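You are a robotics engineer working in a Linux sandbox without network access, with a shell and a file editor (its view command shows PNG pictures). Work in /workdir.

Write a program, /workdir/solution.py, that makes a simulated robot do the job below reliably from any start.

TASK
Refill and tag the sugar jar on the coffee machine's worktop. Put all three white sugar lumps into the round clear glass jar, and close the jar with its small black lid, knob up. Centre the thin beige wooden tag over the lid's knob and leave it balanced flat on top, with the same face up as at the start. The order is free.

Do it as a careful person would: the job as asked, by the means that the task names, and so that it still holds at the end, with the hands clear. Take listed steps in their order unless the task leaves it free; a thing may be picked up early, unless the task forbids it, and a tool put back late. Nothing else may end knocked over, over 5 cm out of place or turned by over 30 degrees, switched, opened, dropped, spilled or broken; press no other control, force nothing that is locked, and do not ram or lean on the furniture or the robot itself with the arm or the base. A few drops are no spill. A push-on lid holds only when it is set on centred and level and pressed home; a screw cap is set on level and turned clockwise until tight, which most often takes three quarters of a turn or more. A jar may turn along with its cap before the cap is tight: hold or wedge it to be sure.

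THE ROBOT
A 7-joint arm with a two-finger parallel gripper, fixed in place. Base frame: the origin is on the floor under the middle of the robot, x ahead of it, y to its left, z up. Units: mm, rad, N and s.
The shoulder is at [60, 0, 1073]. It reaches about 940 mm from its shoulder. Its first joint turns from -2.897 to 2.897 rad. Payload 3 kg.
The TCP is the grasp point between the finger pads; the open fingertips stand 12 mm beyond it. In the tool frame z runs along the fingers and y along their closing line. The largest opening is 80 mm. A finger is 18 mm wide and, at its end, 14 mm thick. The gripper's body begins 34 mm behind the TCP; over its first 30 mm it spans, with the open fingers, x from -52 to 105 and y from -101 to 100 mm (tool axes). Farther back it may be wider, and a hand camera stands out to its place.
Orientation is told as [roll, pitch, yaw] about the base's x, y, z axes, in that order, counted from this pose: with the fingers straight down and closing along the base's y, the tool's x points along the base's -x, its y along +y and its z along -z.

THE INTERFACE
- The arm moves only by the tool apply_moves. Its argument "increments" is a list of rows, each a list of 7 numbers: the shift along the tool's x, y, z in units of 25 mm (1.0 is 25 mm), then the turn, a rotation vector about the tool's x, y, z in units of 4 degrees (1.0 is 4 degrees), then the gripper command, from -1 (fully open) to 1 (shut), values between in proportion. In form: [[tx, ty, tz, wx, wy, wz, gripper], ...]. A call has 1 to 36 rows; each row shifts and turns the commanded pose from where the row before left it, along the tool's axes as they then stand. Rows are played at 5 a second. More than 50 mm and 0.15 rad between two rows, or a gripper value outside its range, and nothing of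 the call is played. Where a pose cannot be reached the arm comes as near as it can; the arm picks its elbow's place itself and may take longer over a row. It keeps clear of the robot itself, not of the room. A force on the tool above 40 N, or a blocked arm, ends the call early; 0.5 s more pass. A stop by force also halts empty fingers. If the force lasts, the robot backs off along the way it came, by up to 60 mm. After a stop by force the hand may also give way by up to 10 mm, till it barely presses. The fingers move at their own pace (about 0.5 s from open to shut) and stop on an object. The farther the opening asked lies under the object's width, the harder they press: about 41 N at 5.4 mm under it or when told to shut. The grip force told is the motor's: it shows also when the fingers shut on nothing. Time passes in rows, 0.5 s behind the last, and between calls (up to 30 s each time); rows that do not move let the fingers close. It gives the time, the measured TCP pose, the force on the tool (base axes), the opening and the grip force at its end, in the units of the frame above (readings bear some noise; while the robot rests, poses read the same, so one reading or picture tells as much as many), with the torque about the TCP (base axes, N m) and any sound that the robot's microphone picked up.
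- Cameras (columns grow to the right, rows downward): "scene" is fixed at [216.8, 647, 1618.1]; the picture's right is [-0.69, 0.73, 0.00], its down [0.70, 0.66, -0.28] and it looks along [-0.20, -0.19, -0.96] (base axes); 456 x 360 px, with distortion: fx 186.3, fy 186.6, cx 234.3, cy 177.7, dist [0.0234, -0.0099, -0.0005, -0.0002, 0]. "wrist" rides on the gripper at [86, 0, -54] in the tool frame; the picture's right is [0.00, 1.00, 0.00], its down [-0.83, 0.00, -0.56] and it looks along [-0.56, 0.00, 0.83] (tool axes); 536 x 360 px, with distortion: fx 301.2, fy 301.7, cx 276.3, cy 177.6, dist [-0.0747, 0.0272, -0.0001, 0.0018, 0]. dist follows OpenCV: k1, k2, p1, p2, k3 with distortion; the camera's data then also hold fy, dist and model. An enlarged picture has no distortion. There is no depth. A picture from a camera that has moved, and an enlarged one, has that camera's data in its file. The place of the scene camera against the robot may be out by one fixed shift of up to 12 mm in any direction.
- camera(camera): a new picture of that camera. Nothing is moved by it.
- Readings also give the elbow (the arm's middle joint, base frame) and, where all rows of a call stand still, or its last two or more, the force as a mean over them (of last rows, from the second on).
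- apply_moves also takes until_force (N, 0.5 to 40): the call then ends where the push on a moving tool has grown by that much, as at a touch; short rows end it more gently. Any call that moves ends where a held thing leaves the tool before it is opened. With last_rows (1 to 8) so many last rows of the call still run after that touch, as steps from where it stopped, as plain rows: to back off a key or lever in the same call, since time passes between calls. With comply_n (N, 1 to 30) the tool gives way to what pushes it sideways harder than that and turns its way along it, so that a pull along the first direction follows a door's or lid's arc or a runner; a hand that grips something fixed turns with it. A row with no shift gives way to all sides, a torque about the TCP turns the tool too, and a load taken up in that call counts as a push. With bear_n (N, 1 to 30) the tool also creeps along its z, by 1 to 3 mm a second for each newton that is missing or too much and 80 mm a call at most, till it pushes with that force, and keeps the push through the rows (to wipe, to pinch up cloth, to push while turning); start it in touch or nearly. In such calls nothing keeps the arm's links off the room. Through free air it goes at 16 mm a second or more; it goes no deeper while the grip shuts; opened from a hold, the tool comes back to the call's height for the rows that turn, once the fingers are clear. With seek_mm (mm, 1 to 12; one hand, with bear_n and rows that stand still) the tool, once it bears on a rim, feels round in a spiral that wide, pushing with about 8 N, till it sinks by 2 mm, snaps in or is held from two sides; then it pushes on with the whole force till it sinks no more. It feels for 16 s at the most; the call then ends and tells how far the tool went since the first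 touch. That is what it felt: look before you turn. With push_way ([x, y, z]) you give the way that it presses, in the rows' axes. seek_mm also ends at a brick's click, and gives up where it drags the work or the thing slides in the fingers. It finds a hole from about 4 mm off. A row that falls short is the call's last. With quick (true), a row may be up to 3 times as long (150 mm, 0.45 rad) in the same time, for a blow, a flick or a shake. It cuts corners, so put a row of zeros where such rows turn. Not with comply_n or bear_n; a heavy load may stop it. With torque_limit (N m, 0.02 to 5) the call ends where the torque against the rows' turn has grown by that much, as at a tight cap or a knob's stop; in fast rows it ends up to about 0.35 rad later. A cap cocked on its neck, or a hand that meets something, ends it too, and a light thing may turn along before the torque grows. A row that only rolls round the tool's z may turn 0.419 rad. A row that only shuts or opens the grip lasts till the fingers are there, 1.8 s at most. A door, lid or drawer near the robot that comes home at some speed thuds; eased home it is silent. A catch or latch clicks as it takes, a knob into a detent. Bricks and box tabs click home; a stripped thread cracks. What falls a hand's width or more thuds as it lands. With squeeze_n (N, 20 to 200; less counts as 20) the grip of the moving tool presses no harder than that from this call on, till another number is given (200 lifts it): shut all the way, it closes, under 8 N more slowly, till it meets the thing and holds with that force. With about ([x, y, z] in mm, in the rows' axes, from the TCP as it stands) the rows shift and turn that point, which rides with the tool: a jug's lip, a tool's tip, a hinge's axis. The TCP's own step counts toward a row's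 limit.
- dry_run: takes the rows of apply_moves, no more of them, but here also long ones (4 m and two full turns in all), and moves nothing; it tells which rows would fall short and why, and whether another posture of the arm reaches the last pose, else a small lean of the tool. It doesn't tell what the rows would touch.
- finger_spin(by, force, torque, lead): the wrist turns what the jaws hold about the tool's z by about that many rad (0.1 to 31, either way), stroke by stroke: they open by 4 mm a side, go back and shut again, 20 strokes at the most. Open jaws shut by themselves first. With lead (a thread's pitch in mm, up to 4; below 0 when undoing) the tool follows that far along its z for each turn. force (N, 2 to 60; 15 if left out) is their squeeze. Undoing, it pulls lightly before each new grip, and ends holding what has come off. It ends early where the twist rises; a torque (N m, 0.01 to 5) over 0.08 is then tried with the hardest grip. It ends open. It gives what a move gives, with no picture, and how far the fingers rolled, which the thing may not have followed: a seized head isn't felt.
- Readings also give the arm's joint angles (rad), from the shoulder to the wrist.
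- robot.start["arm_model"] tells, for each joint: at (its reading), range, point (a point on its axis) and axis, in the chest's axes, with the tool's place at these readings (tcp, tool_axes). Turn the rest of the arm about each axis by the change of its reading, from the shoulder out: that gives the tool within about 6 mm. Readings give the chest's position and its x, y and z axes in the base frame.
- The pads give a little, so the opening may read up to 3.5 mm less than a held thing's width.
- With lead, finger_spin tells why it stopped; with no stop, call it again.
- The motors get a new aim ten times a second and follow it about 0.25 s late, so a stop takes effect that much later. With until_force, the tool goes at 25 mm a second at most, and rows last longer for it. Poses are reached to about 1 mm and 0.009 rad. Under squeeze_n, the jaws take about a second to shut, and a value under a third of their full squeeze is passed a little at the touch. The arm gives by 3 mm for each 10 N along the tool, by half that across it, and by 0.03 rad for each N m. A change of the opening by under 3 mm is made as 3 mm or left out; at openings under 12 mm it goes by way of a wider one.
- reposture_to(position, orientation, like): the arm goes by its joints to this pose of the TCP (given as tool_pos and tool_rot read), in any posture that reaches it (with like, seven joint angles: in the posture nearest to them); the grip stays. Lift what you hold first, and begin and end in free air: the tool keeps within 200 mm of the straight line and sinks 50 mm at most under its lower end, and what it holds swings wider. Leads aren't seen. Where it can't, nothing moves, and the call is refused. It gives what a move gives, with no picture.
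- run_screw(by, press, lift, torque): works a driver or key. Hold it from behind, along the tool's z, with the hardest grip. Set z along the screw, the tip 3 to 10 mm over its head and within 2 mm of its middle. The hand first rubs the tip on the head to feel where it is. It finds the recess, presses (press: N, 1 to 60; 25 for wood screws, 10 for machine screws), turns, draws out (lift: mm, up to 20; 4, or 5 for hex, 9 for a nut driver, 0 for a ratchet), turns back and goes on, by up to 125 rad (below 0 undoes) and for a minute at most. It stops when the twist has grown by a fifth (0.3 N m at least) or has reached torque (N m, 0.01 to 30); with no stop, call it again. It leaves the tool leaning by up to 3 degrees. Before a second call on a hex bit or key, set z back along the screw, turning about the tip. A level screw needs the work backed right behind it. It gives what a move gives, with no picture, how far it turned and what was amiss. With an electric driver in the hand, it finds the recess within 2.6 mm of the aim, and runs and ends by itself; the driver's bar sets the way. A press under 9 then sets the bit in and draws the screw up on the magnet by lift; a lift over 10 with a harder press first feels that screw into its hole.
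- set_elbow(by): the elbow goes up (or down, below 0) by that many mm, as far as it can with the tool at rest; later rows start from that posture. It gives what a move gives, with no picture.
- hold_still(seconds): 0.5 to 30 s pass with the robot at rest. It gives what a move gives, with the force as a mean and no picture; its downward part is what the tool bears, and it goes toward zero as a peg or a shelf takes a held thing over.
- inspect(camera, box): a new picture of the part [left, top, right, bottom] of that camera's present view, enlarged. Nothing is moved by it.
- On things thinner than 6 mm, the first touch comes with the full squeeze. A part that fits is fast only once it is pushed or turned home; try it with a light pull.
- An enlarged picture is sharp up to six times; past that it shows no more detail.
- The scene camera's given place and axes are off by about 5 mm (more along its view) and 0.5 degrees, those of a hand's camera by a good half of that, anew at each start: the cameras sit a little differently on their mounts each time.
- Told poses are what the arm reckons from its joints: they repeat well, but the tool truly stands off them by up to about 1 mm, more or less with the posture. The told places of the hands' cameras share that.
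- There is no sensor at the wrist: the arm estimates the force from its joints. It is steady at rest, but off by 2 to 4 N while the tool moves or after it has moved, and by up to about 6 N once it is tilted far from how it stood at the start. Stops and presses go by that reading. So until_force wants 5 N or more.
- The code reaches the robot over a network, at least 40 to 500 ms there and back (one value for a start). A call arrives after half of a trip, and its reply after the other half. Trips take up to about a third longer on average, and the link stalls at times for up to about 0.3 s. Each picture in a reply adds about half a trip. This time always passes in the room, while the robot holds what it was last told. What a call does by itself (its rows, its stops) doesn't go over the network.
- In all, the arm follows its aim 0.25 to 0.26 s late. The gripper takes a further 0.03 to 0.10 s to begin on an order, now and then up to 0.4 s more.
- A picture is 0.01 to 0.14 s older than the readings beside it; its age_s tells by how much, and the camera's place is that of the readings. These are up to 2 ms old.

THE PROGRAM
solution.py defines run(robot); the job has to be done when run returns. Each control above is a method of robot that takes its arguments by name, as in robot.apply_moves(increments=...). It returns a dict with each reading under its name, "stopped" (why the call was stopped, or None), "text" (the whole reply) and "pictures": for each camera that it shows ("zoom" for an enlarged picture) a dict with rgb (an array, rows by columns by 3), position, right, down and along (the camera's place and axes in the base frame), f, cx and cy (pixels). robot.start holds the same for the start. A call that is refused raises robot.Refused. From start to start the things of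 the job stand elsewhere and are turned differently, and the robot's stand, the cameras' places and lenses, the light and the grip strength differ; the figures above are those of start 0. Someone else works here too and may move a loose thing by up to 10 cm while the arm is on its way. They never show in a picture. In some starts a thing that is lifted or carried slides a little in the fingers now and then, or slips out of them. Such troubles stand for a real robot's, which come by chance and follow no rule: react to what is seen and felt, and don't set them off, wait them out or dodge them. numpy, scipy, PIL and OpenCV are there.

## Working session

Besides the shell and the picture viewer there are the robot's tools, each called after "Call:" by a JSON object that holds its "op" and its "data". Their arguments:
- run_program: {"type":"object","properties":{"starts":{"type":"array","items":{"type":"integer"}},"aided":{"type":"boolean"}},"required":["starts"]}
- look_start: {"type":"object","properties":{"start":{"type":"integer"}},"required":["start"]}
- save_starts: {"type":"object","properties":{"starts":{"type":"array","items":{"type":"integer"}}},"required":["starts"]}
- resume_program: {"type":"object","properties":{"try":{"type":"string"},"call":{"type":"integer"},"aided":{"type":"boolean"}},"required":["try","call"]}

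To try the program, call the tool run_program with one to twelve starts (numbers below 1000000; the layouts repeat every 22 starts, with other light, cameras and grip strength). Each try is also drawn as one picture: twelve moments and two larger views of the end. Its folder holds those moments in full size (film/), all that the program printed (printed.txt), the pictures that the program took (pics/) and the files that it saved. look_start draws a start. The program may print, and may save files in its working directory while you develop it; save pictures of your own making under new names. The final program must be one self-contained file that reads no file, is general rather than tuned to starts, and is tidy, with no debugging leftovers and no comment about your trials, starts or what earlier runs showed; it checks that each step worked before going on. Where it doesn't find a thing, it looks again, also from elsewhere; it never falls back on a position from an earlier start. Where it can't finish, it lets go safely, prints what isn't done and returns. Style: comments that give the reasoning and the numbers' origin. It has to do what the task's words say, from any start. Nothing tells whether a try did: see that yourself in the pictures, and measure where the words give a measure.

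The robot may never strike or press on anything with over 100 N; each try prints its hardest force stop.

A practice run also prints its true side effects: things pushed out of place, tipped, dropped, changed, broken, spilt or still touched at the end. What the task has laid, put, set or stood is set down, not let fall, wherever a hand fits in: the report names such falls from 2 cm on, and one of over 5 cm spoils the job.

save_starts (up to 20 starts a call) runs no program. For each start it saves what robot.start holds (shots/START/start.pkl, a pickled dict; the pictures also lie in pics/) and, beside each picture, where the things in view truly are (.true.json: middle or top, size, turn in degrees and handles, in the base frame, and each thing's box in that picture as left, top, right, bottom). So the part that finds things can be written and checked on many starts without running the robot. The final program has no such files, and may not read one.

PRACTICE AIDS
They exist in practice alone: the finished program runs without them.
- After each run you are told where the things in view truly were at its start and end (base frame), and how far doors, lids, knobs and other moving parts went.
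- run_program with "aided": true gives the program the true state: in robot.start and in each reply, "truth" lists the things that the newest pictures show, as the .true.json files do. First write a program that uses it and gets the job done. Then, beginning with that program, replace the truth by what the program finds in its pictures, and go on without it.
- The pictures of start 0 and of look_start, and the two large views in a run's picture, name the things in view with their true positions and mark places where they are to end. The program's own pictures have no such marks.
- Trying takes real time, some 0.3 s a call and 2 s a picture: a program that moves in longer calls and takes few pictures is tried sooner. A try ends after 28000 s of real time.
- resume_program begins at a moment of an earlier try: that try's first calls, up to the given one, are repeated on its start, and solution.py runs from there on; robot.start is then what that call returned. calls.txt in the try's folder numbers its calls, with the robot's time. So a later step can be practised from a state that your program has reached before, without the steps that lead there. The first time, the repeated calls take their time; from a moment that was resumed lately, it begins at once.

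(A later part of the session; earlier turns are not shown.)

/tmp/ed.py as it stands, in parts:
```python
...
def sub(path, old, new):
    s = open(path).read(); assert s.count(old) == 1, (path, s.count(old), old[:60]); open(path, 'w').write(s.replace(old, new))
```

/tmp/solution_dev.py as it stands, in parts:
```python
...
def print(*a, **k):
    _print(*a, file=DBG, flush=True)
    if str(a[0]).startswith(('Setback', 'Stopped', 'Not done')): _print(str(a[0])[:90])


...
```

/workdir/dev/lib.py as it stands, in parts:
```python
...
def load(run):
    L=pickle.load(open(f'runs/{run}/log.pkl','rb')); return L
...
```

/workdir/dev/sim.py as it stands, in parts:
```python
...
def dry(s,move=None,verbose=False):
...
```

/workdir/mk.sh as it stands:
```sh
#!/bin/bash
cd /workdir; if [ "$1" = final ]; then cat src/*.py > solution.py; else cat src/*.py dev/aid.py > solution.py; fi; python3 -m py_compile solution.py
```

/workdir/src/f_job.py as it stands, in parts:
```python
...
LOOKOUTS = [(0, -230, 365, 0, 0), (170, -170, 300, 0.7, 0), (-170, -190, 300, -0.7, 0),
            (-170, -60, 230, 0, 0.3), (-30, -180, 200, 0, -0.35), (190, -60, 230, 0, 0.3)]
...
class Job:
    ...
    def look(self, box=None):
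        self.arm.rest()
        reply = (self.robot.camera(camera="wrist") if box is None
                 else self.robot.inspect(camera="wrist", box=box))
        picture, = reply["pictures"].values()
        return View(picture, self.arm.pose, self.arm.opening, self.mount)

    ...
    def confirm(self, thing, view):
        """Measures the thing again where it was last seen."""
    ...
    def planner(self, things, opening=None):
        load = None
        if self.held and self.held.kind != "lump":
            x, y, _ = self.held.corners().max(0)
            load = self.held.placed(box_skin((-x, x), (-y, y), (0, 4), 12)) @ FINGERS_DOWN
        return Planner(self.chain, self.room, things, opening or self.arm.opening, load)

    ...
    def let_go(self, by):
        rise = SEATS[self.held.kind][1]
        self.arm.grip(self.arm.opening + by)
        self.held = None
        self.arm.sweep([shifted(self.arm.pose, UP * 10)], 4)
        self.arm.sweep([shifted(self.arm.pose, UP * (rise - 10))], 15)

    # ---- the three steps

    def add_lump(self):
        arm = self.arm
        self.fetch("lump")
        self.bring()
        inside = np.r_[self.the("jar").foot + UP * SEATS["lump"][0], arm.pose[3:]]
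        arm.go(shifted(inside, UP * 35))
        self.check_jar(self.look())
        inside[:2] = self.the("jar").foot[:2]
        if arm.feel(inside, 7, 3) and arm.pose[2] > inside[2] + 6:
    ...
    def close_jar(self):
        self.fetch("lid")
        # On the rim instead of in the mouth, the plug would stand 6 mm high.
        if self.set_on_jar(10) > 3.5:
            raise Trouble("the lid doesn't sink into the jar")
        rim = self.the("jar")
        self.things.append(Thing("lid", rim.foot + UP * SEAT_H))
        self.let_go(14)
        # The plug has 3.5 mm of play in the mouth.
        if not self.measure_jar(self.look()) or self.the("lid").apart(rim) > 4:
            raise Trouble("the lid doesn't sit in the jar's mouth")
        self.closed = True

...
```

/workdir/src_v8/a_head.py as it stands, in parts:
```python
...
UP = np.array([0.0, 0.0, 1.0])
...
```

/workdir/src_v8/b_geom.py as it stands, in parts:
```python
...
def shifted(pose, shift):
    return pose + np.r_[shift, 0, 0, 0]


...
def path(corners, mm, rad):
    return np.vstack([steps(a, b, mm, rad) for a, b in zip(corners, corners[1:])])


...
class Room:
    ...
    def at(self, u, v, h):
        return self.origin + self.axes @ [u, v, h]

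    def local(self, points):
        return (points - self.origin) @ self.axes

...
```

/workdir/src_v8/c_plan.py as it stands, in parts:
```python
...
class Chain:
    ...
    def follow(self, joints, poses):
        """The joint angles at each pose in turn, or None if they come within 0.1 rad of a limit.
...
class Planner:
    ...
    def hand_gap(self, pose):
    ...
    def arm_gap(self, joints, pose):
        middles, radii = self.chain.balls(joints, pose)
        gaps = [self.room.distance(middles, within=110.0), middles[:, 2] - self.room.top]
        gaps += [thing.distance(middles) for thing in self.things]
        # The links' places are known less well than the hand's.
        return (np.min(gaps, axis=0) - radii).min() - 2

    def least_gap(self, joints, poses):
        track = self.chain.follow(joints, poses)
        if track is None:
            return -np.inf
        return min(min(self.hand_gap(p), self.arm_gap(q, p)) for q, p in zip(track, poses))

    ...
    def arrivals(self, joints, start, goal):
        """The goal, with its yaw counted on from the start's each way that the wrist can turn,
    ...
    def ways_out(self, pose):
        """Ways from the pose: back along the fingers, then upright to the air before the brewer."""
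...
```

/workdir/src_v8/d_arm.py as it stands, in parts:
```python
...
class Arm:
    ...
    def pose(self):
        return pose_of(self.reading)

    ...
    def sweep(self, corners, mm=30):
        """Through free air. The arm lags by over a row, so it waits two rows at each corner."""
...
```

View /tmp/o.png

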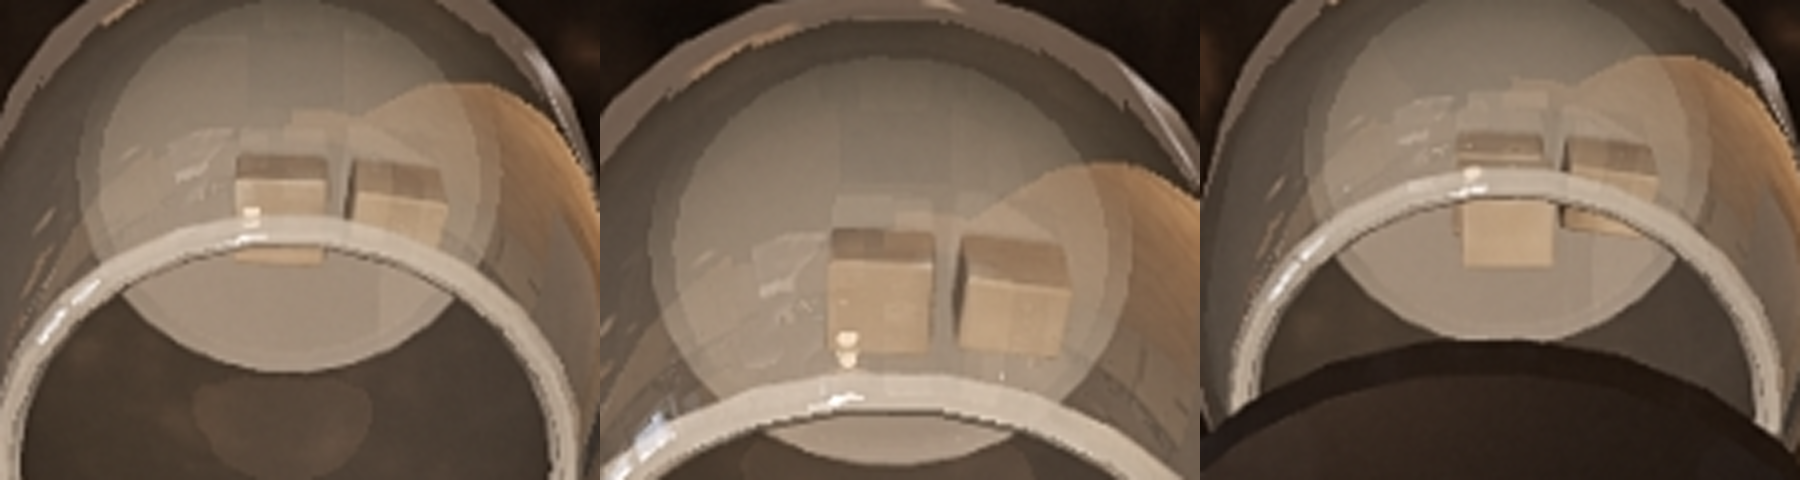

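```bash
cd /workdir && cat > /tmp/t.py <<'E'
import sys; sys.argv=sys.argv[:1]
exec(open('dev/sim.py').read().split("if __name__")[0])
ok,j=dry(8,verbose=True)
P=j.planner(j.things); a=j.arm; room=j.room
print('start',room.local(a.pose[:3]),a.pose[3:],P.hand_gap(a.pose),P.arm_gap(a.joints,a.pose),a.joints)
u,v,h,yaw,pitch=LOOKOUTS[0]
goal=np.r_[room.at(u,v,h),room.facing+yaw,pitch,0]
for end,arr in P.arrivals(a.joints,a.pose,goal):
    print('end',end,P.hand_gap(end),P.arm_gap(arr,end))
    for out in P.ways_out(a.pose):
        poses=path([a.pose,*out,end],20,.15)
        tr=P.chain.follow(a.joints,poses)
        print(len(out),[room.local(o[:3]).round().tolist() for o in out])
        print('  hand',np.array([P.hand_gap(p) for p in poses]).round().astype(int)[:16])
        print('  arm ',None if tr is None else np.array([P.arm_gap(q,p) for q,p in zip(tr,poses)]).round().astype(int)[:16])
E
python3 /tmp/t.py
```

```text
8 6 L[-46,0] >[-45,-9] L[-8,0] >[-45,-9] L/[-23,-23] >[-45,-9] lid[0,0] >[-68,0] tag[165,0] >[122,0] RE deep[122,-9] >[-68,-9] end h 157 6s
start [-143.24   36.72  157.21] [-0.39 -0.15  0.  ] 20.347782724271614 28.0 [ 1.65  0.47 -0.4   1.46  0.03  1.27  1.67]
end [ 155.52  368.21 1280.      0.79    0.      0.  ] 30.0 28.0
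0 []
  hand [21 13  6  6  9 13 18 24 30 30 30 30 30 30 30 30]
  arm  [28 28 28 28 28 28 28 28 28 28 28 28 28 28 28 28]
1 [[-143.0, -70.0, 157.0]]
  hand [19 19 20 20 24 30 30 30 30 30 30 30 30 30 30 30]
  arm  [28 28 28 28 28 28 28 28 28 28 28 28 28 28 28 28]
1 [[-143.0, -130.0, 157.0]]
  hand [19 19 19 20 26 30 30 30 30 30 30 30 30 30 30 30]
  arm  [28 28 28 28 28 28 28 28 28 28 28 28 28 28 28 28]
1 [[-143.0, -180.0, 157.0]]
  hand [19 19 19 20 30 30 30 30 30 30 30 30 30 30 30 30]
  arm  [28 28 28 28 28 28 28 28 28 28 28 28 28 28 28 28]
1 [[-149.0, 34.0, 200.0]]
  hand [30 30 30 26 21 22 19 16 22 30 30 30 30 30 30 30]
  arm  [26 17 11 23 28 28 28 28 28 28 28 28 28 28 28 28]
2 [[-149.0, 34.0, 200.0], [-149.0, -70.0, 200.0]]
  hand [30 30 30 30 30 30 30 30 30 30 30 30 30 30 30 30]
  arm  [26 17 11 24 28 28 28 28 28 28 28 28 28 28 28 28]
2 [[-149.0, 34.0, 200.0], [-149.0, -130.0, 200.0]]
  hand [30 30 30 30 30 30 30 30 30 30 30 30 30 30 30 30]
  arm  [26 17 11 26 28 28 28 28 28 28 28 28 28 28 28 28]
2 [[-149.0, 34.0, 200.0], [-149.0, -180.0, 200.0]]
  hand [30 30 30 30 30 30 30 30 30 30 30 30 30 30 30 30]
  arm  [26 17 11 27 28 28 28 28 28 28 28 28 28 28 28 28]
```

```bash
cd /workdir && python3 - <<'E'
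exec(open('/tmp/ed.py').read())
sub('src/f_job.py', '''        self.arm.sweep([shifted(self.arm.pose, UP * (rise - 10))], 15)
''', '''        self.arm.sweep([shifted(self.arm.pose, UP * (rise - 10))], 15)

    def step_back(self):
        """Between the tag and the wall cupboard there may be less room than a route asks for.
        So the hand leaves by whichever way to the air before the brewer is the roomiest."""
        arm, planner, here = self.arm, self.planner(self.things), self.arm.pose
        ways = [way for way in planner.ways_out(here)
                if way and self.room.local(way[-1][:3])[1] < -150]
        gaps = [planner.least_gap(arm.joints, path([here, *way], 15, 0.1)) for way in ways]
        if ways and max(gaps) > planner.TIGHT:
            arm.sweep(ways[np.argmax(gaps)], 15)
''')
sub('src/f_job.py', '''        self.let_go(14)
        tag = self.confirm(tag, self.look())
''', '''        self.let_go(14)
        view = self.look()
        self.step_back()
        tag = self.confirm(tag, view)
''')
E
cat > /tmp/t.py <<'E'
import sys; L=[int(x) for x in sys.argv[1:]]; sys.argv=sys.argv[:1]
exec(open('dev/sim.py').read().split("if __name__")[0])
sb=Job.step_back
def step_back(self):
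    arm, planner, here = self.arm, self.planner(self.things), self.arm.pose
    ways = [way for way in planner.ways_out(here) if way and self.room.local(way[-1][:3])[1] < -150]
    gaps = [planner.least_gap(arm.joints, path([here, *way], 15, 0.1)) for way in ways]
    sb(self); print('   from',self.room.local(here[:3]).round(),'gaps',np.round(gaps),'to',self.room.local(arm.pose[:3]).round(),end=' ')
Job.step_back=step_back
for s in L:
    ok,j=dry(s); print(s,ok,j.room.local(j.arm.pose[:3]).round())
E
(python3 /tmp/t.py 0 1 2 3 4 5 6 7 8 9 10 > /tmp/s1.txt & python3 /tmp/t.py 11 12 13 14 15 16 17 18 19 20 21 > /tmp/s2.txt; wait); cat /tmp/s1.txt /tmp/s2.txt
python3 - <<'E'
import json,glob
for r in ('032_start109','032_start110'):
    print(r)
    for f in sorted(glob.glob(f'/workdir/runs/{r}/pics/*wrist.json'))[-20:]:
        d=json.load(open(f)); print(' ',f[-14:-11],d['position'],end=';')
    print()
E
```

```text
   from [-229.   31.  156.] gaps [20. 20.] to [-229. -180.  200.] 0 True [   0. -230.  365.]
   from [-180.  -68.  156.] gaps [20. 28.] to [-180. -180.  200.] 1 True [   0. -230.  365.]
   from [-201.  -61.  156.] gaps [20. 28.] to [-201. -180.  200.] 2 True [   0. -230.  365.]
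   from [-113.  -82.  156.] gaps [20. 28.] to [-113. -180.  200.] 3 True [   0. -230.  365.]
   from [-181. -125.  156.] gaps [20. 28.] to [-181. -180.  200.] 4 True [   0. -230.  365.]
   from [-196. -108.  156.] gaps [20. 28.] to [-196. -180.  200.] 5 True [   0. -230.  365.]
   from [-217.  113.  156.] gaps [ 18. -26.] to [-217. -180.  156.] 6 True [   0. -230.  365.]
   from [-191.  -72.  156.] gaps [20. 28.] to [-191. -180.  200.] 7 True [   0. -230.  365.]
   from [-143.   37.  157.] gaps [19. 11.] to [-143. -180.  157.] 8 True [   0. -230.  365.]
   from [-235.    4.  157.] gaps [19. 28.] to [-230. -180.  200.] 9 True [   0. -230.  365.]
   from [-176.  -82.  156.] gaps [20. 28.] to [-176. -180.  200.] 10 True [   0. -230.  365.]
   from [ -12. -114.  156.] gaps [20. 28.] to [ -12. -180.  200.] 11 True [   0. -230.  365.]
   from [-209. -127.  156.] gaps [20. 28.] to [-209. -180.  200.] 12 True [   0. -230.  365.]
   from [-153.  -65.  156.] gaps [20. 22.] to [-153. -180.  200.] 13 True [   0. -230.  365.]
   from [-243. -108.  156.] gaps [20. 28.] to [-243. -180.  200.] 14 True [   0. -230.  365.]
   from [-167.   16.  156.] gaps [ 19. -inf] to [-167. -180.  156.] 15 True [   0. -230.  365.]
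   from [-234.  -30.  156.] gaps [20. 28.] to [-234. -180.  200.] 16 True [   0. -230.  365.]
   from [-233.  -93.  156.] gaps [20. 28.] to [-233. -180.  200.] 17 True [   0. -230.  365.]
   from [-193.  -65.  156.] gaps [20. 28.] to [-193. -180.  200.] 18 True [   0. -230.  365.]
   from [-223.   42.  156.] gaps [ 20. -inf] to [-223. -180.  156.] 19 True [   0. -230.  365.]
   from [-178. -133.  156.] gaps [20. 28.] to [-178. -180.  200.] 20 True [   0. -230.  365.]
   from [-187.   20.  156.] gaps [16. 10.] to [-187. -180.  156.] 21 True [   0. -230.  365.]
032_start109
  150 [418.1, 167.4, 1269.0];  154 [84.6, 470.7, 1269.9];  159 [549.1, 249.9, 1117.3];  165 [547.2, 248.9, 1038.7];  178 [224.1, 595.2, 1129.5];  184 [222.0, 595.3, 1104.3];  191 [221.7, 595.4, 1128.3];  195 [387.8, 289.6, 1116.8];  206 [437.2, 341.3, 1001.2];  224 [202.6, 269.6, 1333.8];  227 [418.1, 167.4, 1270.0];  230 [85.3, 472.1, 1269.2];  236 [555.5, 373.8, 1115.2];  242 [553.0, 374.2, 1010.9];  257 [594.9, 313.2, 1011.2];  269 [633.8, 306.7, 1116.9];  275 [633.0, 305.3, 1011.0];  292 [274.3, 559.6, 1125.2];  298 [276.9, 566.9, 1122.0];  304 [277.4, 567.2, 1133.3];
032_start110
  142 [545.5, 248.7, 1119.3];  149 [546.1, 250.0, 1039.5];  160 [212.3, 607.2, 1130.4];  166 [212.9, 607.2, 1105.7];  173 [212.9, 607.5, 1130.0];  177 [431.9, 246.2, 1115.7];  184 [432.5, 246.3, 1011.0];  199 [592.1, 312.6, 1012.0];  211 [634.3, 308.0, 1117.8];  218 [634.0, 308.0, 1012.0];  234 [199.5, 272.4, 1333.8];  237 [414.5, 168.0, 1269.7];  240 [82.3, 473.3, 1270.0];  244 [178.8, 251.2, 1268.8];  249 [630.9, 304.4, 1117.5];  255 [631.5, 303.1, 1010.8];  272 [219.8, 615.2, 1124.9];  278 [222.3, 618.8, 1117.9];  284 [222.4, 617.9, 1130.3];  288 [200.1, 272.2, 1333.8];
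```

```bash
cd /workdir && awk 'length>100' src/*.py; ./mk.sh final && cp solution.py /tmp/final_v9.py
```

```text
(no output)
```

Call:
{"op": "run_program", "data": {"starts": [112,113,114,115,116,117,118,119,120,121,129,131]}}

```text
start 112: the program ran to its end; ended at 433 s after 222 calls; force stops 0; side effects: none; picture: runs/033_start112/film.png
truly, at the start (base frame, mm): sugar lump middle [597.0, 5.0, 921.0], turned -9.0 degrees; sugar lump jar middle [575.0, 201.0, 962.0], turned 4.0 degrees; sugar lump middle [548.0, -21.0, 921.0], turned 45.0 degrees; sugar jar lid middle [650.0, -260.0, 941.0], turned -90.0 degrees; wooden jar tag middle [500.0, -149.0, 917.0], turned -82.0 degrees; brew button middle [661.0, 20.0, 1114.0], slid to -0.0 (shut 0.0, open 3.0); brewer pod lid middle [722.0, 0.0, 1190.0], turned to -0.0 degrees (shut 0.0, open 85.0)
truly, at the end (base frame, mm): sugar lump middle [570.0, 178.0, 927.0], turned 17.0 degrees; sugar lump jar middle [575.0, 201.0, 962.0], turned 5.0 degrees; sugar lump middle [580.0, 210.0, 927.0], turned -35.0 degrees; sugar lump middle [585.0, 193.0, 929.0], turned -49.0 degrees; sugar jar lid middle [576.0, 201.0, 1022.0], turned -86.0 degrees; wooden jar tag middle [575.0, 202.0, 1042.0], turned 180.0 degrees; brew button middle [661.0, 20.0, 1114.0], slid to -0.0 (shut 0.0, open 3.0); brewer pod lid middle [722.0, 0.0, 1190.0], turned to -0.0 degrees (shut 0.0, open 85.0); brewer cup size dial middle [750.0, -78.0, 1119.0], turned to 0.0 degrees (shut 0.0, open 90.0); pod coffee brewer middle [810.0, 0.0, 1043.0], turned -90.0 degrees
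truly, parts that move: brew button slides from 0 (shut) to 3 (open) mm: -0 at the start, -0 to -0 on the way, -0 at the end; brewer pod lid turns from 0 (shut) to 85 (open) degrees: -0 at the start, -0 to -0 on the way, -0 at the end; brewer cup size dial turns from 0 (shut) to 90 (open) degrees: 0 at the start, 0 to 0 on the way, 0 at the end; range back left knob turns from 0 (shut) to 270 (open) degrees: 0 at the start, 0 to 0 on the way, 0 at the end; coffee corner cupboard right door turns from 0 (shut) to 100 (open) degrees: 0 at the start, 0 to 0 on the way, 0 at the end

start 113: the program ran to its end; ended at 462 s after 247 calls; force stops 0; side effects: none; picture: runs/033_start113/film.png
truly, at the start (base frame, mm): sugar lump middle [404.0, 672.0, 921.0], turned -46.0 degrees; sugar lump jar middle [347.0, 507.0, 962.0], turned 57.0 degrees; sugar lump middle [479.0, 334.0, 921.0], turned 117.0 degrees; sugar lump middle [460.0, 289.0, 921.0], turned 74.0 degrees; sugar jar lid middle [679.0, 311.0, 941.0], turned -45.0 degrees; wooden jar tag middle [547.0, 244.0, 917.0], turned -180.0 degrees; brew button middle [489.0, 517.0, 1114.0], slid to -0.0 (shut 0.0, open 3.0); brewer pod lid middle [546.0, 546.0, 1190.0], turned to -0.0 degrees (shut 0.0, open 85.0)
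truly, at the end (base frame, mm): sugar lump middle [349.0, 507.0, 927.0], turned -46.0 degrees; sugar lump jar middle [348.0, 507.0, 962.0], turned 58.0 degrees; sugar lump middle [331.0, 487.0, 929.0], turned 129.0 degrees; sugar lump middle [365.0, 523.0, 927.0], turned 50.0 degrees; sugar jar lid middle [348.0, 508.0, 1022.0], turned -54.0 degrees; wooden jar tag middle [348.0, 507.0, 1042.0], turned 45.0 degrees; brew button middle [489.0, 517.0, 1114.0], slid to -0.0 (shut 0.0, open 3.0); brewer pod lid middle [546.0, 546.0, 1190.0], turned to -0.0 degrees (shut 0.0, open 85.0); brewer cup size dial middle [621.0, 511.0, 1119.0], turned to 0.0 degrees (shut 0.0, open 90.0); pod coffee brewer middle [608.0, 608.0, 1043.0], turned -45.0 degrees
truly, parts that move: brew button slides from 0 (shut) to 3 (open) mm: -0 at the start, -0 to -0 on the way, -0 at the end; brewer pod lid turns from 0 (shut) to 85 (open) degrees: -0 at the start, -0 to -0 on the way, -0 at the end; brewer cup size dial turns from 0 (shut) to 90 (open) degrees: 0 at the start, 0 to 0 on the way, 0 at the end; coffee corner cupboard right door turns from 0 (shut) to 100 (open) degrees: 0 at the start, 0 to 0 on the way, 0 at the end; range back left knob turns from 0 (shut) to 270 (open) degrees: 0 at the start, 0 to 0 on the way, 0 at the end
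Setback: the arm stopped in row 12: the held thing left the tool; the commanded pose is now the measured one.

start 114: the program ran to its end; ended at 393 s after 217 calls; force stops 0; side effects: none; picture: runs/033_start114/film.png
truly, at the start (base frame, mm): sugar lump middle [582.0, 497.0, 921.0], turned -12.0 degrees; sugar lump jar middle [269.0, 595.0, 962.0], turned -173.0 degrees; sugar lump middle [426.0, 651.0, 921.0], turned 39.0 degrees; sugar lump middle [487.0, 424.0, 921.0], turned -154.0 degrees; sugar jar lid middle [679.0, 382.0, 941.0], turned -45.0 degrees; wooden jar tag middle [593.0, 322.0, 917.0], turned -27.0 degrees
truly, at the end (base frame, mm): sugar lump middle [260.0, 587.0, 927.0], turned 24.0 degrees; sugar lump jar middle [269.0, 595.0, 962.0], turned -173.0 degrees; sugar lump middle [265.0, 619.0, 929.0], turned 166.0 degrees; sugar lump middle [276.0, 601.0, 927.0], turned -138.0 degrees; sugar jar lid middle [270.0, 595.0, 1022.0], turned -40.0 degrees; wooden jar tag middle [270.0, 595.0, 1042.0], turned -135.0 degrees; brew button middle [489.0, 588.0, 1114.0], slid to -0.0 (shut 0.0, open 3.0); brewer pod lid middle [546.0, 617.0, 1190.0], turned to -0.0 degrees (shut 0.0, open 85.0); brewer cup size dial middle [620.0, 582.0, 1119.0], turned to 0.0 degrees (shut 0.0, open 90.0); pod coffee brewer middle [608.0, 679.0, 1043.0], turned -45.0 degrees
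truly, parts that move: brewer pod lid turns from 0 (shut) to 85 (open) degrees: -0 at the start, -0 to -0 on the way, -0 at the end; brewer cup size dial turns from 0 (shut) to 90 (open) degrees: 0 at the start, 0 to 0 on the way, 0 at the end; brew button slides from 0 (shut) to 3 (open) mm: -0 at the start, -0 to -0 on the way, -0 at the end; coffee corner cupboard right door turns from 0 (shut) to 100 (open) degrees: 0 at the start, 0 to 0 on the way, 0 at the end; range front left knob turns from 0 (shut) to 270 (open) degrees: 0 at the start, 0 to 0 on the way, 0 at the end

start 115: the program ran to its end; ended at 916 s after 450 calls; force stops 0; side effects: none; picture: runs/033_start115/film.png
truly, at the start (base frame, mm): sugar lump middle [480.0, 377.0, 921.0], turned 99.0 degrees; sugar lump jar middle [270.0, 618.0, 962.0], turned -43.0 degrees; sugar lump middle [538.0, 368.0, 921.0], turned -172.0 degrees; sugar lump middle [423.0, 626.0, 921.0], turned 18.0 degrees; sugar jar lid middle [679.0, 382.0, 941.0], turned -45.0 degrees; wooden jar tag middle [573.0, 446.0, 917.0], turned -46.0 degrees; brew button middle [489.0, 588.0, 1114.0], slid to -0.0 (shut 0.0, open 3.0); brewer pod lid middle [546.0, 616.0, 1190.0], turned to -0.0 degrees (shut 0.0, open 85.0)
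truly, at the end (base frame, mm): sugar lump middle [268.0, 604.0, 927.0], turned 85.0 degrees; sugar lump jar middle [270.0, 619.0, 962.0], turned -42.0 degrees; sugar lump middle [282.0, 642.0, 929.0], turned 58.0 degrees; sugar lump middle [291.0, 621.0, 927.0], turned 134.0 degrees; sugar jar lid middle [270.0, 619.0, 1022.0], turned -33.0 degrees; wooden jar tag middle [270.0, 619.0, 1042.0], turned 45.0 degrees; brew button middle [489.0, 588.0, 1114.0], slid to -0.0 (shut 0.0, open 3.0); brewer pod lid middle [546.0, 616.0, 1190.0], turned to -0.0 degrees (shut 0.0, open 85.0); brewer cup size dial middle [621.0, 581.0, 1119.0], turned to 0.0 degrees (shut 0.0, open 90.0); pod coffee brewer middle [608.0, 679.0, 1043.0], turned -45.0 degrees
truly, parts that move: brew button slides from 0 (shut) to 3 (open) mm: -0 at the start, -0 to -0 on the way, -0 at the end; brewer pod lid turns from 0 (shut) to 85 (open) degrees: -0 at the start, -0 to -0 on the way, -0 at the end; brewer cup size dial turns from 0 (shut) to 90 (open) degrees: 0 at the start, 0 to 0 on the way, 0 at the end; coffee corner cupboard right door turns from 0 (shut) to 100 (open) degrees: 0 at the start, 0 to 0 on the way, 0 at the end; range front left knob turns from 0 (shut) to 270 (open) degrees: 0 at the start, 0 to 0 on the way, 0 at the end; range back left knob turns from 0 (shut) to 270 (open) degrees: 0 at the start, 0 to 0 on the way, 0 at the end
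Setback: the arm stopped in row 29: the held thing left the tool; the commanded pose is now the measured one.
Setback: the lid is no longer where it was.
Setback: the arm stopped in row 9: the held thing left the tool; the commanded pose is now the measured one.
Setback: the arm stopped in row 9: the held thing left the tool; the commanded pose is now the measured one.
Setback: the arm stopped in row 4: the held thing left the tool; the commanded pose is now the measured one.

start 116: the program ran to its end; ended at 497 s after 254 calls; force stops 0; side effects: none; picture: runs/033_start116/film.png
truly, at the start (base frame, mm): sugar lump middle [360.0, 315.0, 921.0], turned -40.0 degrees; sugar lump jar middle [621.0, 441.0, 962.0], turned 27.0 degrees; sugar lump middle [682.0, 385.0, 921.0], turned -135.0 degrees; sugar lump middle [519.0, 252.0, 921.0], turned -81.0 degrees; sugar jar lid middle [856.0, 64.0, 941.0], turned -45.0 degrees; wooden jar tag middle [687.0, 141.0, 917.0], turned -21.0 degrees; brew button middle [666.0, 270.0, 1114.0], slid to -0.0 (shut 0.0, open 3.0); brewer pod lid middle [723.0, 298.0, 1190.0], turned to -0.0 degrees (shut 0.0, open 85.0); brewer cup size dial middle [797.0, 263.0, 1119.0], turned to 0.0 degrees (shut 0.0, open 90.0); pod coffee brewer middle [785.0, 361.0, 1043.0], turned -45.0 degrees
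truly, at the end (base frame, mm): sugar lump middle [608.0, 457.0, 929.0], turned -110.0 degrees; sugar lump jar middle [598.0, 467.0, 962.0], turned 26.0 degrees; sugar lump middle [582.0, 485.0, 929.0], turned -42.0 degrees; sugar lump middle [576.0, 468.0, 927.0], turned -142.0 degrees; sugar jar lid middle [599.0, 468.0, 1022.0], turned -45.0 degrees; wooden jar tag middle [598.0, 468.0, 1042.0], turned 45.0 degrees; brew button middle [666.0, 270.0, 1114.0], slid to -0.0 (shut 0.0, open 3.0); brewer pod lid middle [723.0, 298.0, 1190.0], turned to -0.0 degrees (shut 0.0, open 85.0); brewer cup size dial middle [797.0, 263.0, 1119.0], turned to 0.0 degrees (shut 0.0, open 90.0); pod coffee brewer middle [785.0, 361.0, 1043.0], turned -45.0 degrees
truly, parts that move: brew button slides from 0 (shut) to 3 (open) mm: -0 at the start, -0 to -0 on the way, -0 at the end; brewer pod lid turns from 0 (shut) to 85 (open) degrees: -0 at the start, -0 to -0 on the way, -0 at the end; brewer cup size dial turns from 0 (shut) to 90 (open) degrees: 0 at the start, 0 to 0 on the way, 0 at the end; coffee corner cupboard left door turns from 0 (shut) to 100 (open) degrees: 0 at the start, 0 to 0 on the way, 0 at the end; range front left knob turns from 0 (shut) to 270 (open) degrees: 0 at the start, 0 to 0 on the way, 0 at the end; coffee corner cupboard right door turns from 0 (shut) to 100 (open) degrees: 0 at the start, 0 to 0 on the way, 0 at the end

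start 117: the program ran to its end; ended at 608 s after 296 calls; force stops 0; side effects: none; picture: runs/033_start117/film.png
truly, at the start (base frame, mm): sugar lump jar middle [263.0, 675.0, 962.0], turned 24.0 degrees; sugar lump middle [531.0, 510.0, 921.0], turned 86.0 degrees; sugar jar lid middle [643.0, 417.0, 941.0], turned -45.0 degrees; wooden jar tag middle [497.0, 332.0, 917.0], turned -64.0 degrees
truly, at the end (base frame, mm): sugar lump middle [281.0, 691.0, 927.0], turned 48.0 degrees; sugar lump jar middle [263.0, 674.0, 962.0], turned 25.0 degrees; sugar lump middle [271.0, 650.0, 929.0], turned -165.0 degrees; sugar lump middle [270.0, 676.0, 927.0], turned 134.0 degrees; sugar jar lid middle [263.0, 675.0, 1022.0], turned -45.0 degrees; wooden jar tag middle [263.0, 674.0, 1042.0], turned -135.0 degrees; brew button middle [453.0, 623.0, 1114.0], slid to -0.0 (shut 0.0, open 3.0); brewer pod lid middle [510.0, 652.0, 1190.0], turned to -0.0 degrees (shut 0.0, open 85.0); brewer cup size dial middle [585.0, 617.0, 1119.0], turned to 0.0 degrees (shut 0.0, open 90.0); pod coffee brewer middle [573.0, 714.0, 1043.0], turned -45.0 degrees
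truly, parts that move: brew button slides from 0 (shut) to 3 (open) mm: -0 at the start, -0 to -0 on the way, -0 at the end; brewer pod lid turns from 0 (shut) to 85 (open) degrees: -0 at the start, -0 to -0 on the way, -0 at the end; brewer cup size dial turns from 0 (shut) to 90 (open) degrees: 0 at the start, 0 to 0 on the way, 0 at the end; coffee corner cupboard left door turns from 0 (shut) to 100 (open) degrees: 0 at the start, 0 to 0 on the way, 0 at the end; range front left knob turns from 0 (shut) to 270 (open) degrees: 0 at the start, 0 to 0 on the way, 0 at the end; range back left knob turns from 0 (shut) to 270 (open) degrees: 0 at the start, 0 to 0 on the way, 0 at the end; coffee corner cupboard right door turns from 0 (shut) to 100 (open) degrees: 0 at the start, 0 to 0 on the way, 0 at the end
Setback: the tag is no longer where it was.
Setback: the arm stopped in row 30: the held thing left the tool; the commanded pose is now the measured one.

start 118: the program ran to its end; ended at 466 s after 234 calls; force stops 0; side effects: none; picture: runs/033_start118/film.png
truly, at the start (base frame, mm): sugar lump middle [148.0, 519.0, 921.0], turned 179.0 degrees; sugar lump jar middle [231.0, 663.0, 962.0], turned 30.0 degrees; sugar lump middle [113.0, 501.0, 921.0], turned 37.0 degrees; sugar lump middle [525.0, 471.0, 921.0], turned 112.0 degrees; sugar jar lid middle [502.0, 346.0, 941.0], turned -45.0 degrees; wooden jar tag middle [351.0, 381.0, 917.0], turned -150.0 degrees; brewer pod lid middle [369.0, 581.0, 1190.0], turned to -0.0 degrees (shut 0.0, open 85.0); brew button middle [312.0, 552.0, 1114.0], slid to -0.0 (shut 0.0, open 3.0); brewer cup size dial middle [444.0, 546.0, 1119.0], turned to 0.0 degrees (shut 0.0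, open 90.0); pod coffee brewer middle [431.0, 643.0, 1043.0], turned -45.0 degrees; cork coaster middle [502.0, 346.0, 919.0], turned -45.0 degrees; brewer water tank middle [501.0, 713.0, 1033.0], turned -45.0 degrees; water pitcher middle [715.0, 540.0, 1100.0], turned -25.0 degrees
truly, at the end (base frame, mm): sugar lump middle [235.0, 664.0, 927.0], turned -178.0 degrees; sugar lump jar middle [230.0, 662.0, 962.0], turned 30.0 degrees; sugar lump middle [248.0, 683.0, 929.0], turned -43.0 degrees; sugar lump middle [235.0, 640.0, 929.0], turned 103.0 degrees; sugar jar lid middle [229.0, 663.0, 1022.0], turned -90.0 degrees; wooden jar tag middle [228.0, 662.0, 1042.0], turned 0.0 degrees; brew button middle [312.0, 552.0, 1114.0], slid to -0.0 (shut 0.0, open 3.0); brewer pod lid middle [369.0, 581.0, 1190.0], turned to -0.0 degrees (shut 0.0, open 85.0); brewer cup size dial middle [444.0, 546.0, 1119.0], turned to 0.0 degrees (shut 0.0, open 90.0); pod coffee brewer middle [431.0, 643.0, 1043.0], turned -45.0 degrees
truly, parts that move: brewer pod lid turns from 0 (shut) to 85 (open) degrees: -0 at the start, -0 to -0 on the way, -0 at the end; brew button slides from 0 (shut) to 3 (open) mm: -0 at the start, -0 to -0 on the way, -0 at the end; brewer cup size dial turns from 0 (shut) to 90 (open) degrees: 0 at the start, 0 to 0 on the way, 0 at the end; coffee corner cupboard left door turns from 0 (shut) to 100 (open) degrees: 0 at the start, 0 to 0 on the way, 0 at the end

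start 119: the program ran to its end; ended at 513 s after 264 calls; force stops 1, the hardest at 40 N; side effects: none; picture: runs/033_start119/film.png
truly, at the start (base frame, mm): sugar lump middle [418.0, 407.0, 921.0], turned -74.0 degrees; sugar lump jar middle [332.0, 750.0, 962.0], turned -150.0 degrees; sugar lump middle [388.0, 446.0, 921.0], turned -21.0 degrees; sugar lump middle [610.0, 477.0, 921.0], turned -177.0 degrees; sugar jar lid middle [679.0, 382.0, 941.0], turned -45.0 degrees; wooden jar tag middle [565.0, 337.0, 917.0], turned 103.0 degrees; brew button middle [489.0, 588.0, 1114.0], slid to -0.0 (shut 0.0, open 3.0); brewer pod lid middle [546.0, 616.0, 1190.0], turned to -0.0 degrees (shut 0.0, open 85.0)
truly, at the end (base frame, mm): sugar lump middle [309.0, 755.0, 927.0], turned -132.0 degrees; sugar lump jar middle [332.0, 749.0, 962.0], turned -150.0 degrees; sugar lump middle [350.0, 769.0, 927.0], turned -50.0 degrees; sugar lump middle [336.0, 728.0, 929.0], turned -124.0 degrees; sugar jar lid middle [334.0, 751.0, 1022.0], turned -44.0 degrees; wooden jar tag middle [334.0, 752.0, 1042.0], turned -90.0 degrees; brew button middle [489.0, 588.0, 1114.0], slid to -0.0 (shut 0.0, open 3.0); brewer pod lid middle [546.0, 616.0, 1190.0], turned to -0.0 degrees (shut 0.0, open 85.0); brewer cup size dial middle [621.0, 581.0, 1119.0], turned to 0.0 degrees (shut 0.0, open 90.0); pod coffee brewer middle [608.0, 679.0, 1043.0], turned -45.0 degrees
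truly, parts that move: brew button slides from 0 (shut) to 3 (open) mm: -0 at the start, -0 to -0 on the way, -0 at the end; brewer pod lid turns from 0 (shut) to 85 (open) degrees: -0 at the start, -0 to -0 on the way, -0 at the end; brewer cup size dial turns from 0 (shut) to 90 (open) degrees: 0 at the start, 0 to 0 on the way, 0 at the end; coffee corner cupboard right door turns from 0 (shut) to 100 (open) degrees: 0 at the start, 0 to 0 on the way, 0 at the end; coffee corner cupboard left door turns from 0 (shut) to 100 (open) degrees: 0 at the start, 0 to 0 on the way, 0 at the end
Setback: the arm stopped in row 16: the force on the tool passed its limit at 40 N (the readings are from after the stop); the commanded pose is now the measured one.

start 120: the program ran to its end; ended at 473 s after 253 calls; force stops 0; side effects: none; picture: runs/033_start120/film.png
truly, at the start (base frame, mm): sugar lump middle [373.0, 758.0, 921.0], turned 82.0 degrees; sugar lump jar middle [303.0, 622.0, 962.0], turned 174.0 degrees; sugar lump middle [405.0, 552.0, 921.0], turned -29.0 degrees; sugar lump middle [437.0, 450.0, 921.0], turned 68.0 degrees; sugar jar lid middle [679.0, 382.0, 941.0], turned -45.0 degrees; wooden jar tag middle [540.0, 316.0, 917.0], turned 125.0 degrees; brew button middle [489.0, 588.0, 1114.0], slid to -0.0 (shut 0.0, open 3.0); brewer pod lid middle [546.0, 616.0, 1190.0], turned to -0.0 degrees (shut 0.0, open 85.0); cork coaster middle [679.0, 382.0, 919.0], turned -45.0 degrees
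truly, at the end (base frame, mm): sugar lump middle [322.0, 617.0, 927.0], turned -16.0 degrees; sugar lump jar middle [303.0, 622.0, 962.0], turned 175.0 degrees; sugar lump middle [301.0, 616.0, 927.0], turned -148.0 degrees; sugar lump middle [285.0, 607.0, 927.0], turned -61.0 degrees; sugar jar lid middle [304.0, 622.0, 1022.0], turned -38.0 degrees; wooden jar tag middle [304.0, 622.0, 1042.0], turned 45.0 degrees; brew button middle [489.0, 588.0, 1114.0], slid to -0.0 (shut 0.0, open 3.0); brewer pod lid middle [546.0, 616.0, 1190.0], turned to -0.0 degrees (shut 0.0, open 85.0); brewer cup size dial middle [621.0, 581.0, 1119.0], turned to 0.0 degrees (shut 0.0, open 90.0); pod coffee brewer middle [608.0, 679.0, 1043.0], turned -45.0 degrees
truly, parts that move: brew button slides from 0 (shut) to 3 (open) mm: -0 at the start, -0 to -0 on the way, -0 at the end; brewer pod lid turns from 0 (shut) to 85 (open) degrees: -0 at the start, -0 to -0 on the way, -0 at the end; brewer cup size dial turns from 0 (shut) to 90 (open) degrees: 0 at the start, 0 to 0 on the way, 0 at the end; coffee corner cupboard left door turns from 0 (shut) to 100 (open) degrees: 0 at the start, 0 to 0 on the way, 0 at the end; range front left knob turns from 0 (shut) to 270 (open) degrees: 0 at the start, 0 to 0 on the way, 0 at the end; range back left knob turns from 0 (shut) to 270 (open) degrees: 0 at the start, 0 to 0 on the way, 0 at the end; coffee corner cupboard right door turns from 0 (shut) to 100 (open) degrees: 0 at the start, 0 to 0 on the way, 0 at the end
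Setback: the arm stopped in row 12: the held thing left the tool; the commanded pose is now the measured one.

start 121: the program ran to its end; ended at 414 s after 220 calls; force stops 0; side effects: none; picture: runs/033_start121/film.png
truly, at the start (base frame, mm): sugar lump middle [156.0, 595.0, 921.0], turned 103.0 degrees; sugar lump jar middle [360.0, 448.0, 962.0], turned 97.0 degrees; sugar lump middle [419.0, 670.0, 921.0], turned -135.0 degrees; sugar lump middle [230.0, 526.0, 921.0], turned 33.0 degrees; sugar jar lid middle [643.0, 347.0, 941.0], turned -45.0 degrees; wooden jar tag middle [513.0, 295.0, 917.0], turned -92.0 degrees
truly, at the end (base frame, mm): sugar lump jar middle [361.0, 447.0, 962.0], turned 95.0 degrees; sugar lump middle [345.0, 450.0, 927.0], turned 52.0 degrees; sugar lump middle [355.0, 431.0, 927.0], turned 51.0 degrees; sugar jar lid middle [361.0, 447.0, 1022.0], turned -45.0 degrees; wooden jar tag middle [361.0, 447.0, 1042.0], turned -135.0 degrees; brew button middle [453.0, 553.0, 1114.0], slid to -0.0 (shut 0.0, open 3.0); brewer pod lid middle [510.0, 581.0, 1190.0], turned to -0.0 degrees (shut 0.0, open 85.0); brewer cup size dial middle [585.0, 546.0, 1119.0], turned to 0.0 degrees (shut 0.0, open 90.0); pod coffee brewer middle [573.0, 644.0, 1043.0], turned -45.0 degrees
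truly, parts that move: brew button slides from 0 (shut) to 3 (open) mm: -0 at the start, -0 to -0 on the way, -0 at the end; brewer pod lid turns from 0 (shut) to 85 (open) degrees: -0 at the start, -0 to -0 on the way, -0 at the end; brewer cup size dial turns from 0 (shut) to 90 (open) degrees: 0 at the start, 0 to 0 on the way, 0 at the end; coffee corner cupboard left door turns from 0 (shut) to 100 (open) degrees: 0 at the start, 0 to 0 on the way, 0 at the end

start 129: the program ran to its end; ended at 400 s after 216 calls; force stops 0; side effects: none; picture: runs/033_start129/film.png
truly, at the start (base frame, mm): sugar lump middle [389.0, 421.0, 921.0], turned -136.0 degrees; sugar lump jar middle [322.0, 708.0, 962.0], turned -93.0 degrees; sugar lump middle [396.0, 496.0, 921.0], turned -33.0 degrees; sugar lump middle [298.0, 482.0, 921.0], turned -50.0 degrees; sugar jar lid middle [643.0, 346.0, 941.0], turned -45.0 degrees; wooden jar tag middle [485.0, 389.0, 917.0], turned -7.0 degrees; brew button middle [453.0, 552.0, 1114.0], slid to -0.0 (shut 0.0, open 3.0); brewer pod lid middle [510.0, 581.0, 1190.0], turned to -0.0 degrees (shut 0.0, open 85.0); brewer cup size dial middle [585.0, 546.0, 1119.0], turned to 0.0 degrees (shut 0.0, open 90.0); pod coffee brewer middle [573.0, 643.0, 1043.0], turned -45.0 degrees
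truly, at the end (base frame, mm): sugar lump middle [314.0, 729.0, 929.0], turned -131.0 degrees; sugar lump jar middle [322.0, 708.0, 962.0], turned -92.0 degrees; sugar lump middle [319.0, 704.0, 927.0], turned 12.0 degrees; sugar lump middle [339.0, 714.0, 927.0], turned 126.0 degrees; sugar jar lid middle [322.0, 707.0, 1022.0], turned -45.0 degrees; wooden jar tag middle [322.0, 706.0, 1042.0], turned -135.0 degrees; brew button middle [453.0, 552.0, 1114.0], slid to -0.0 (shut 0.0, open 3.0); brewer pod lid middle [510.0, 581.0, 1190.0], turned to -0.0 degrees (shut 0.0, open 85.0); brewer cup size dial middle [585.0, 546.0, 1119.0], turned to 0.0 degrees (shut 0.0, open 90.0); pod coffee brewer middle [573.0, 643.0, 1043.0], turned -45.0 degrees
truly, parts that move: brew button slides from 0 (shut) to 3 (open) mm: -0 at the start, -0 to -0 on the way, -0 at the end; brewer pod lid turns from 0 (shut) to 85 (open) degrees: -0 at the start, -0 to -0 on the way, -0 at the end; brewer cup size dial turns from 0 (shut) to 90 (open) degrees: 0 at the start, 0 to 0 on the way, 0 at the end; coffee corner cupboard left door turns from 0 (shut) to 100 (open) degrees: 0 at the start, 0 to 0 on the way, 0 at the end; range front left knob turns from 0 (shut) to 270 (open) degrees: 0 at the start, 0 to 0 on the way, 0 at the end; range back left knob turns from 0 (shut) to 270 (open) degrees: 0 at the start, 0 to 0 on the way, 0 at the end; coffee corner cupboard right door turns from 0 (shut) to 100 (open) degrees: 0 at the start, 0 to 0 on the way, 0 at the end

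start 131: the program ran to its end; ended at 574 s after 273 calls; force stops 0; side effects: none; picture: runs/033_start131/film.png
truly, at the start (base frame, mm): sugar lump middle [412.0, 286.0, 921.0], turned -131.0 degrees; sugar lump jar middle [301.0, 628.0, 962.0], turned -3.0 degrees; sugar lump middle [563.0, 474.0, 921.0], turned -171.0 degrees; sugar jar lid middle [608.0, 311.0, 941.0], turned -45.0 degrees; wooden jar tag middle [513.0, 379.0, 917.0], turned -154.0 degrees
truly, at the end (base frame, mm): sugar lump middle [301.0, 628.0, 927.0], turned -158.0 degrees; sugar lump jar middle [302.0, 628.0, 962.0], turned -2.0 degrees; sugar lump middle [280.0, 638.0, 927.0], turned -165.0 degrees; sugar lump middle [315.0, 640.0, 929.0], turned -44.0 degrees; sugar jar lid middle [302.0, 628.0, 1022.0], turned -89.0 degrees; wooden jar tag middle [301.0, 628.0, 1042.0], turned 180.0 degrees; brew button middle [418.0, 517.0, 1114.0], slid to -0.0 (shut 0.0, open 3.0); brewer pod lid middle [475.0, 546.0, 1190.0], turned to -0.0 degrees (shut 0.0, open 85.0); brewer cup size dial middle [550.0, 511.0, 1119.0], turned to 0.0 degrees (shut 0.0, open 90.0); pod coffee brewer middle [537.0, 608.0, 1043.0], turned -45.0 degrees
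truly, parts that move: brew button slides from 0 (shut) to 3 (open) mm: -0 at the start, -0 to -0 on the way, -0 at the end; brewer pod lid turns from 0 (shut) to 85 (open) degrees: -0 at the start, -0 to -0 on the way, -0 at the end; brewer cup size dial turns from 0 (shut) to 90 (open) degrees: 0 at the start, 0 to 0 on the way, 0 at the end; range front left knob turns from 0 (shut) to 270 (open) degrees: 0 at the start, 0 to 0 on the way, 0 at the end; coffee corner cupboard right door turns from 0 (shut) to 100 (open) degrees: 0 at the start, 0 to 0 on the way, 0 at the end; range back left knob turns from 0 (shut) to 270 (open) degrees: 0 at the start, 0 to 0 on the way, 0 at the end
Setback: the arm stopped in row 21: the held thing left the tool; the commanded pose is now the measured one.
```

```bash
cd /workdir && python3 - <<'E'
import json,glob,numpy as np
for r in ('033_start119','033_start115','033_start117','033_start131'):
    print(r)
    for f in sorted(glob.glob(f'/workdir/runs/{r}/pics/*wrist.json'))[8:]:
        d=json.load(open(f)); print(' ',f[-14:-11],np.round(d['position']).astype(int).tolist(),end=';')
    print()
E
grep -n -B3 -A3 -i "stop\|force" runs/033_start119/calls.txt | head -30; ls runs/033_start119/film
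```

```text
033_start119
  042 [266, 684, 1105];  049 [267, 686, 1074];  060 [336, 383, 1118];  067 [335, 382, 1015];  078 [268, 687, 1105];  085 [267, 685, 1074];  095 [413, 381, 1108];  107 [516, 471, 997];  119 [266, 684, 1104];  126 [266, 684, 1073];  134 [271, 342, 1334];  138 [486, 240, 1271];  141 [154, 546, 1271];  146 [601, 306, 1101];  153 [608, 312, 1027];  166 [266, 682, 1120];  172 [266, 684, 1094];  179 [267, 684, 1119];  184 [584, 253, 1115];  188 [584, 254, 1012];  199 [665, 378, 1012];  211 [350, 421, 1118];  222 [271, 343, 1335];  225 [486, 240, 1270];  228 [154, 544, 1270];  233 [350, 421, 1118];  239 [350, 420, 1012];  250 [663, 388, 1012];  262 [675, 384, 1128];  268 [690, 378, 1025];  283 [335, 815, 1138];  289 [335, 785, 1143];  295 [335, 815, 1128];  302 [335, 816, 1139];  307 [270, 344, 1336];
033_start115
  052 [209, 557, 1119];  057 [208, 556, 1089];  067 [396, 362, 1118];  074 [395, 363, 1017];  087 [209, 556, 1118];  094 [209, 556, 1089];  103 [451, 353, 1118];  110 [453, 354, 1015];  122 [208, 557, 1117];  129 [208, 557, 1089];  137 [274, 340, 1334];  140 [488, 238, 1271];  144 [155, 542, 1269];  149 [617, 319, 1119];  155 [618, 321, 1042];  169 [272, 341, 1336];  172 [489, 239, 1271];  176 [155, 543, 1270];  180 [336, 455, 1119];  187 [335, 455, 1033];  192 [273, 339, 1336];  196 [489, 239, 1271];  199 [155, 543, 1270];  204 [368, 402, 1118];  210 [367, 403, 1033];  221 [211, 556, 1133];  228 [210, 557, 1107];  234 [209, 556, 1132];  239 [634, 384, 1117];  245 [633, 383, 1013];  260 [666, 389, 1013];  272 [701, 368, 1119];  278 [701, 368, 1013];  296 [272, 341, 1336];  299 [488, 239, 1270];  302 [155, 542, 1272];  306 [507, 435, 1118];  311 [508, 437, 1013];  326 [369, 390, 1126];  334 [271, 342, 1336];  338 [488, 238, 1271];  341 [155, 542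, 1272];  345 [386, 384, 1120];  351 [386, 386, 1013];  369 [272, 341, 1335];  372 [489, 239, 1272];  376 [155, 543, 1270];  379 [276, 388, 1138];  382 [541, 340, 1223];  385 [250, 718, 1118];  388 [369, 597, 1119];  392 [252, 318, 1270];  397 [477, 348, 1118];  403 [476, 348, 1013];  420 [272, 341, 1337];  423 [489, 238, 1271];  426 [155, 543, 1271];  430 [476, 349, 1118];  437 [476, 348, 1013];  451 [665, 386, 1013];  463 [705, 374, 1118];  469 [703, 375, 1012];  485 [219, 567, 1126];  491 [217, 567, 1114];  497 [217, 567, 1126];  501 [273, 339, 1335];
033_start117
  035 [298, 550, 1136];  045 [332, 650, 1040];  059 [201, 612, 1118];  066 [203, 613, 1089];  076 [300, 474, 1117];  088 [348, 524, 1006];  101 [203, 614, 1117];  105 [202, 613, 1088];  115 [526, 403, 1107];  122 [525, 414, 1007];  134 [204, 612, 1119];  140 [204, 612, 1088];  148 [233, 376, 1336];  152 [452, 273, 1270];  155 [118, 577, 1269];  160 [582, 355, 1117];  167 [583, 355, 1040];  179 [203, 612, 1130];  186 [204, 613, 1106];  193 [204, 613, 1130];  197 [537, 254, 1119];  204 [537, 253, 1012];  209 [238, 376, 1336];  213 [452, 274, 1271];  216 [118, 577, 1268];  219 [215, 355, 1269];  225 [557, 397, 1119];  231 [557, 396, 1012];  250 [236, 376, 1335];  253 [453, 272, 1270];  256 [119, 579, 1268];  260 [215, 354, 1271];  265 [557, 415, 1118];  271 [558, 415, 1013];  288 [634, 402, 1012];  299 [215, 353, 1269];  304 [660, 437, 1117];  310 [661, 437, 1012];  324 [214, 624, 1128];  331 [217, 626, 1122];  337 [218, 627, 1134];  341 [236, 375, 1335];
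033_start131
  032 [465, 266, 1223];  037 [178, 250, 1269];  043 [50, 531, 1117];  049 [50, 534, 1014];  063 [222, 595, 1116];  070 [222, 594, 1086];  082 [583, 419, 1130];  089 [560, 480, 1053];  103 [221, 594, 1116];  110 [222, 595, 1087];  120 [356, 220, 1116];  127 [355, 219, 1014];  139 [222, 594, 1118];  143 [223, 594, 1087];  151 [200, 272, 1334];  154 [416, 168, 1270];  158 [83, 473, 1269];  161 [178, 250, 1268];  167 [547, 248, 1116];  174 [547, 250, 1039];  186 [215, 626, 1129];  192 [216, 626, 1106];  199 [216, 627, 1130];  203 [385, 290, 1117];  214 [436, 341, 1000];  233 [200, 271, 1334];  236 [416, 167, 1270];  239 [84, 474, 1269];  243 [179, 251, 1271];  248 [596, 319, 1117];  254 [596, 319, 1011];  267 [595, 319, 1012];  279 [628, 295, 1118];  286 [629, 295, 1012];  300 [232, 630, 1126];  306 [230, 627, 1112];  312 [229, 627, 1125];  317 [198, 271, 1334];
00_0s.png
01_24s.png
02_57s.png
03_82s.png
04_106s.png
05_138s.png
06_173s.png
07_217s.png
08_271s.png
09_335s.png
10_422s.png
11_513s.png
```

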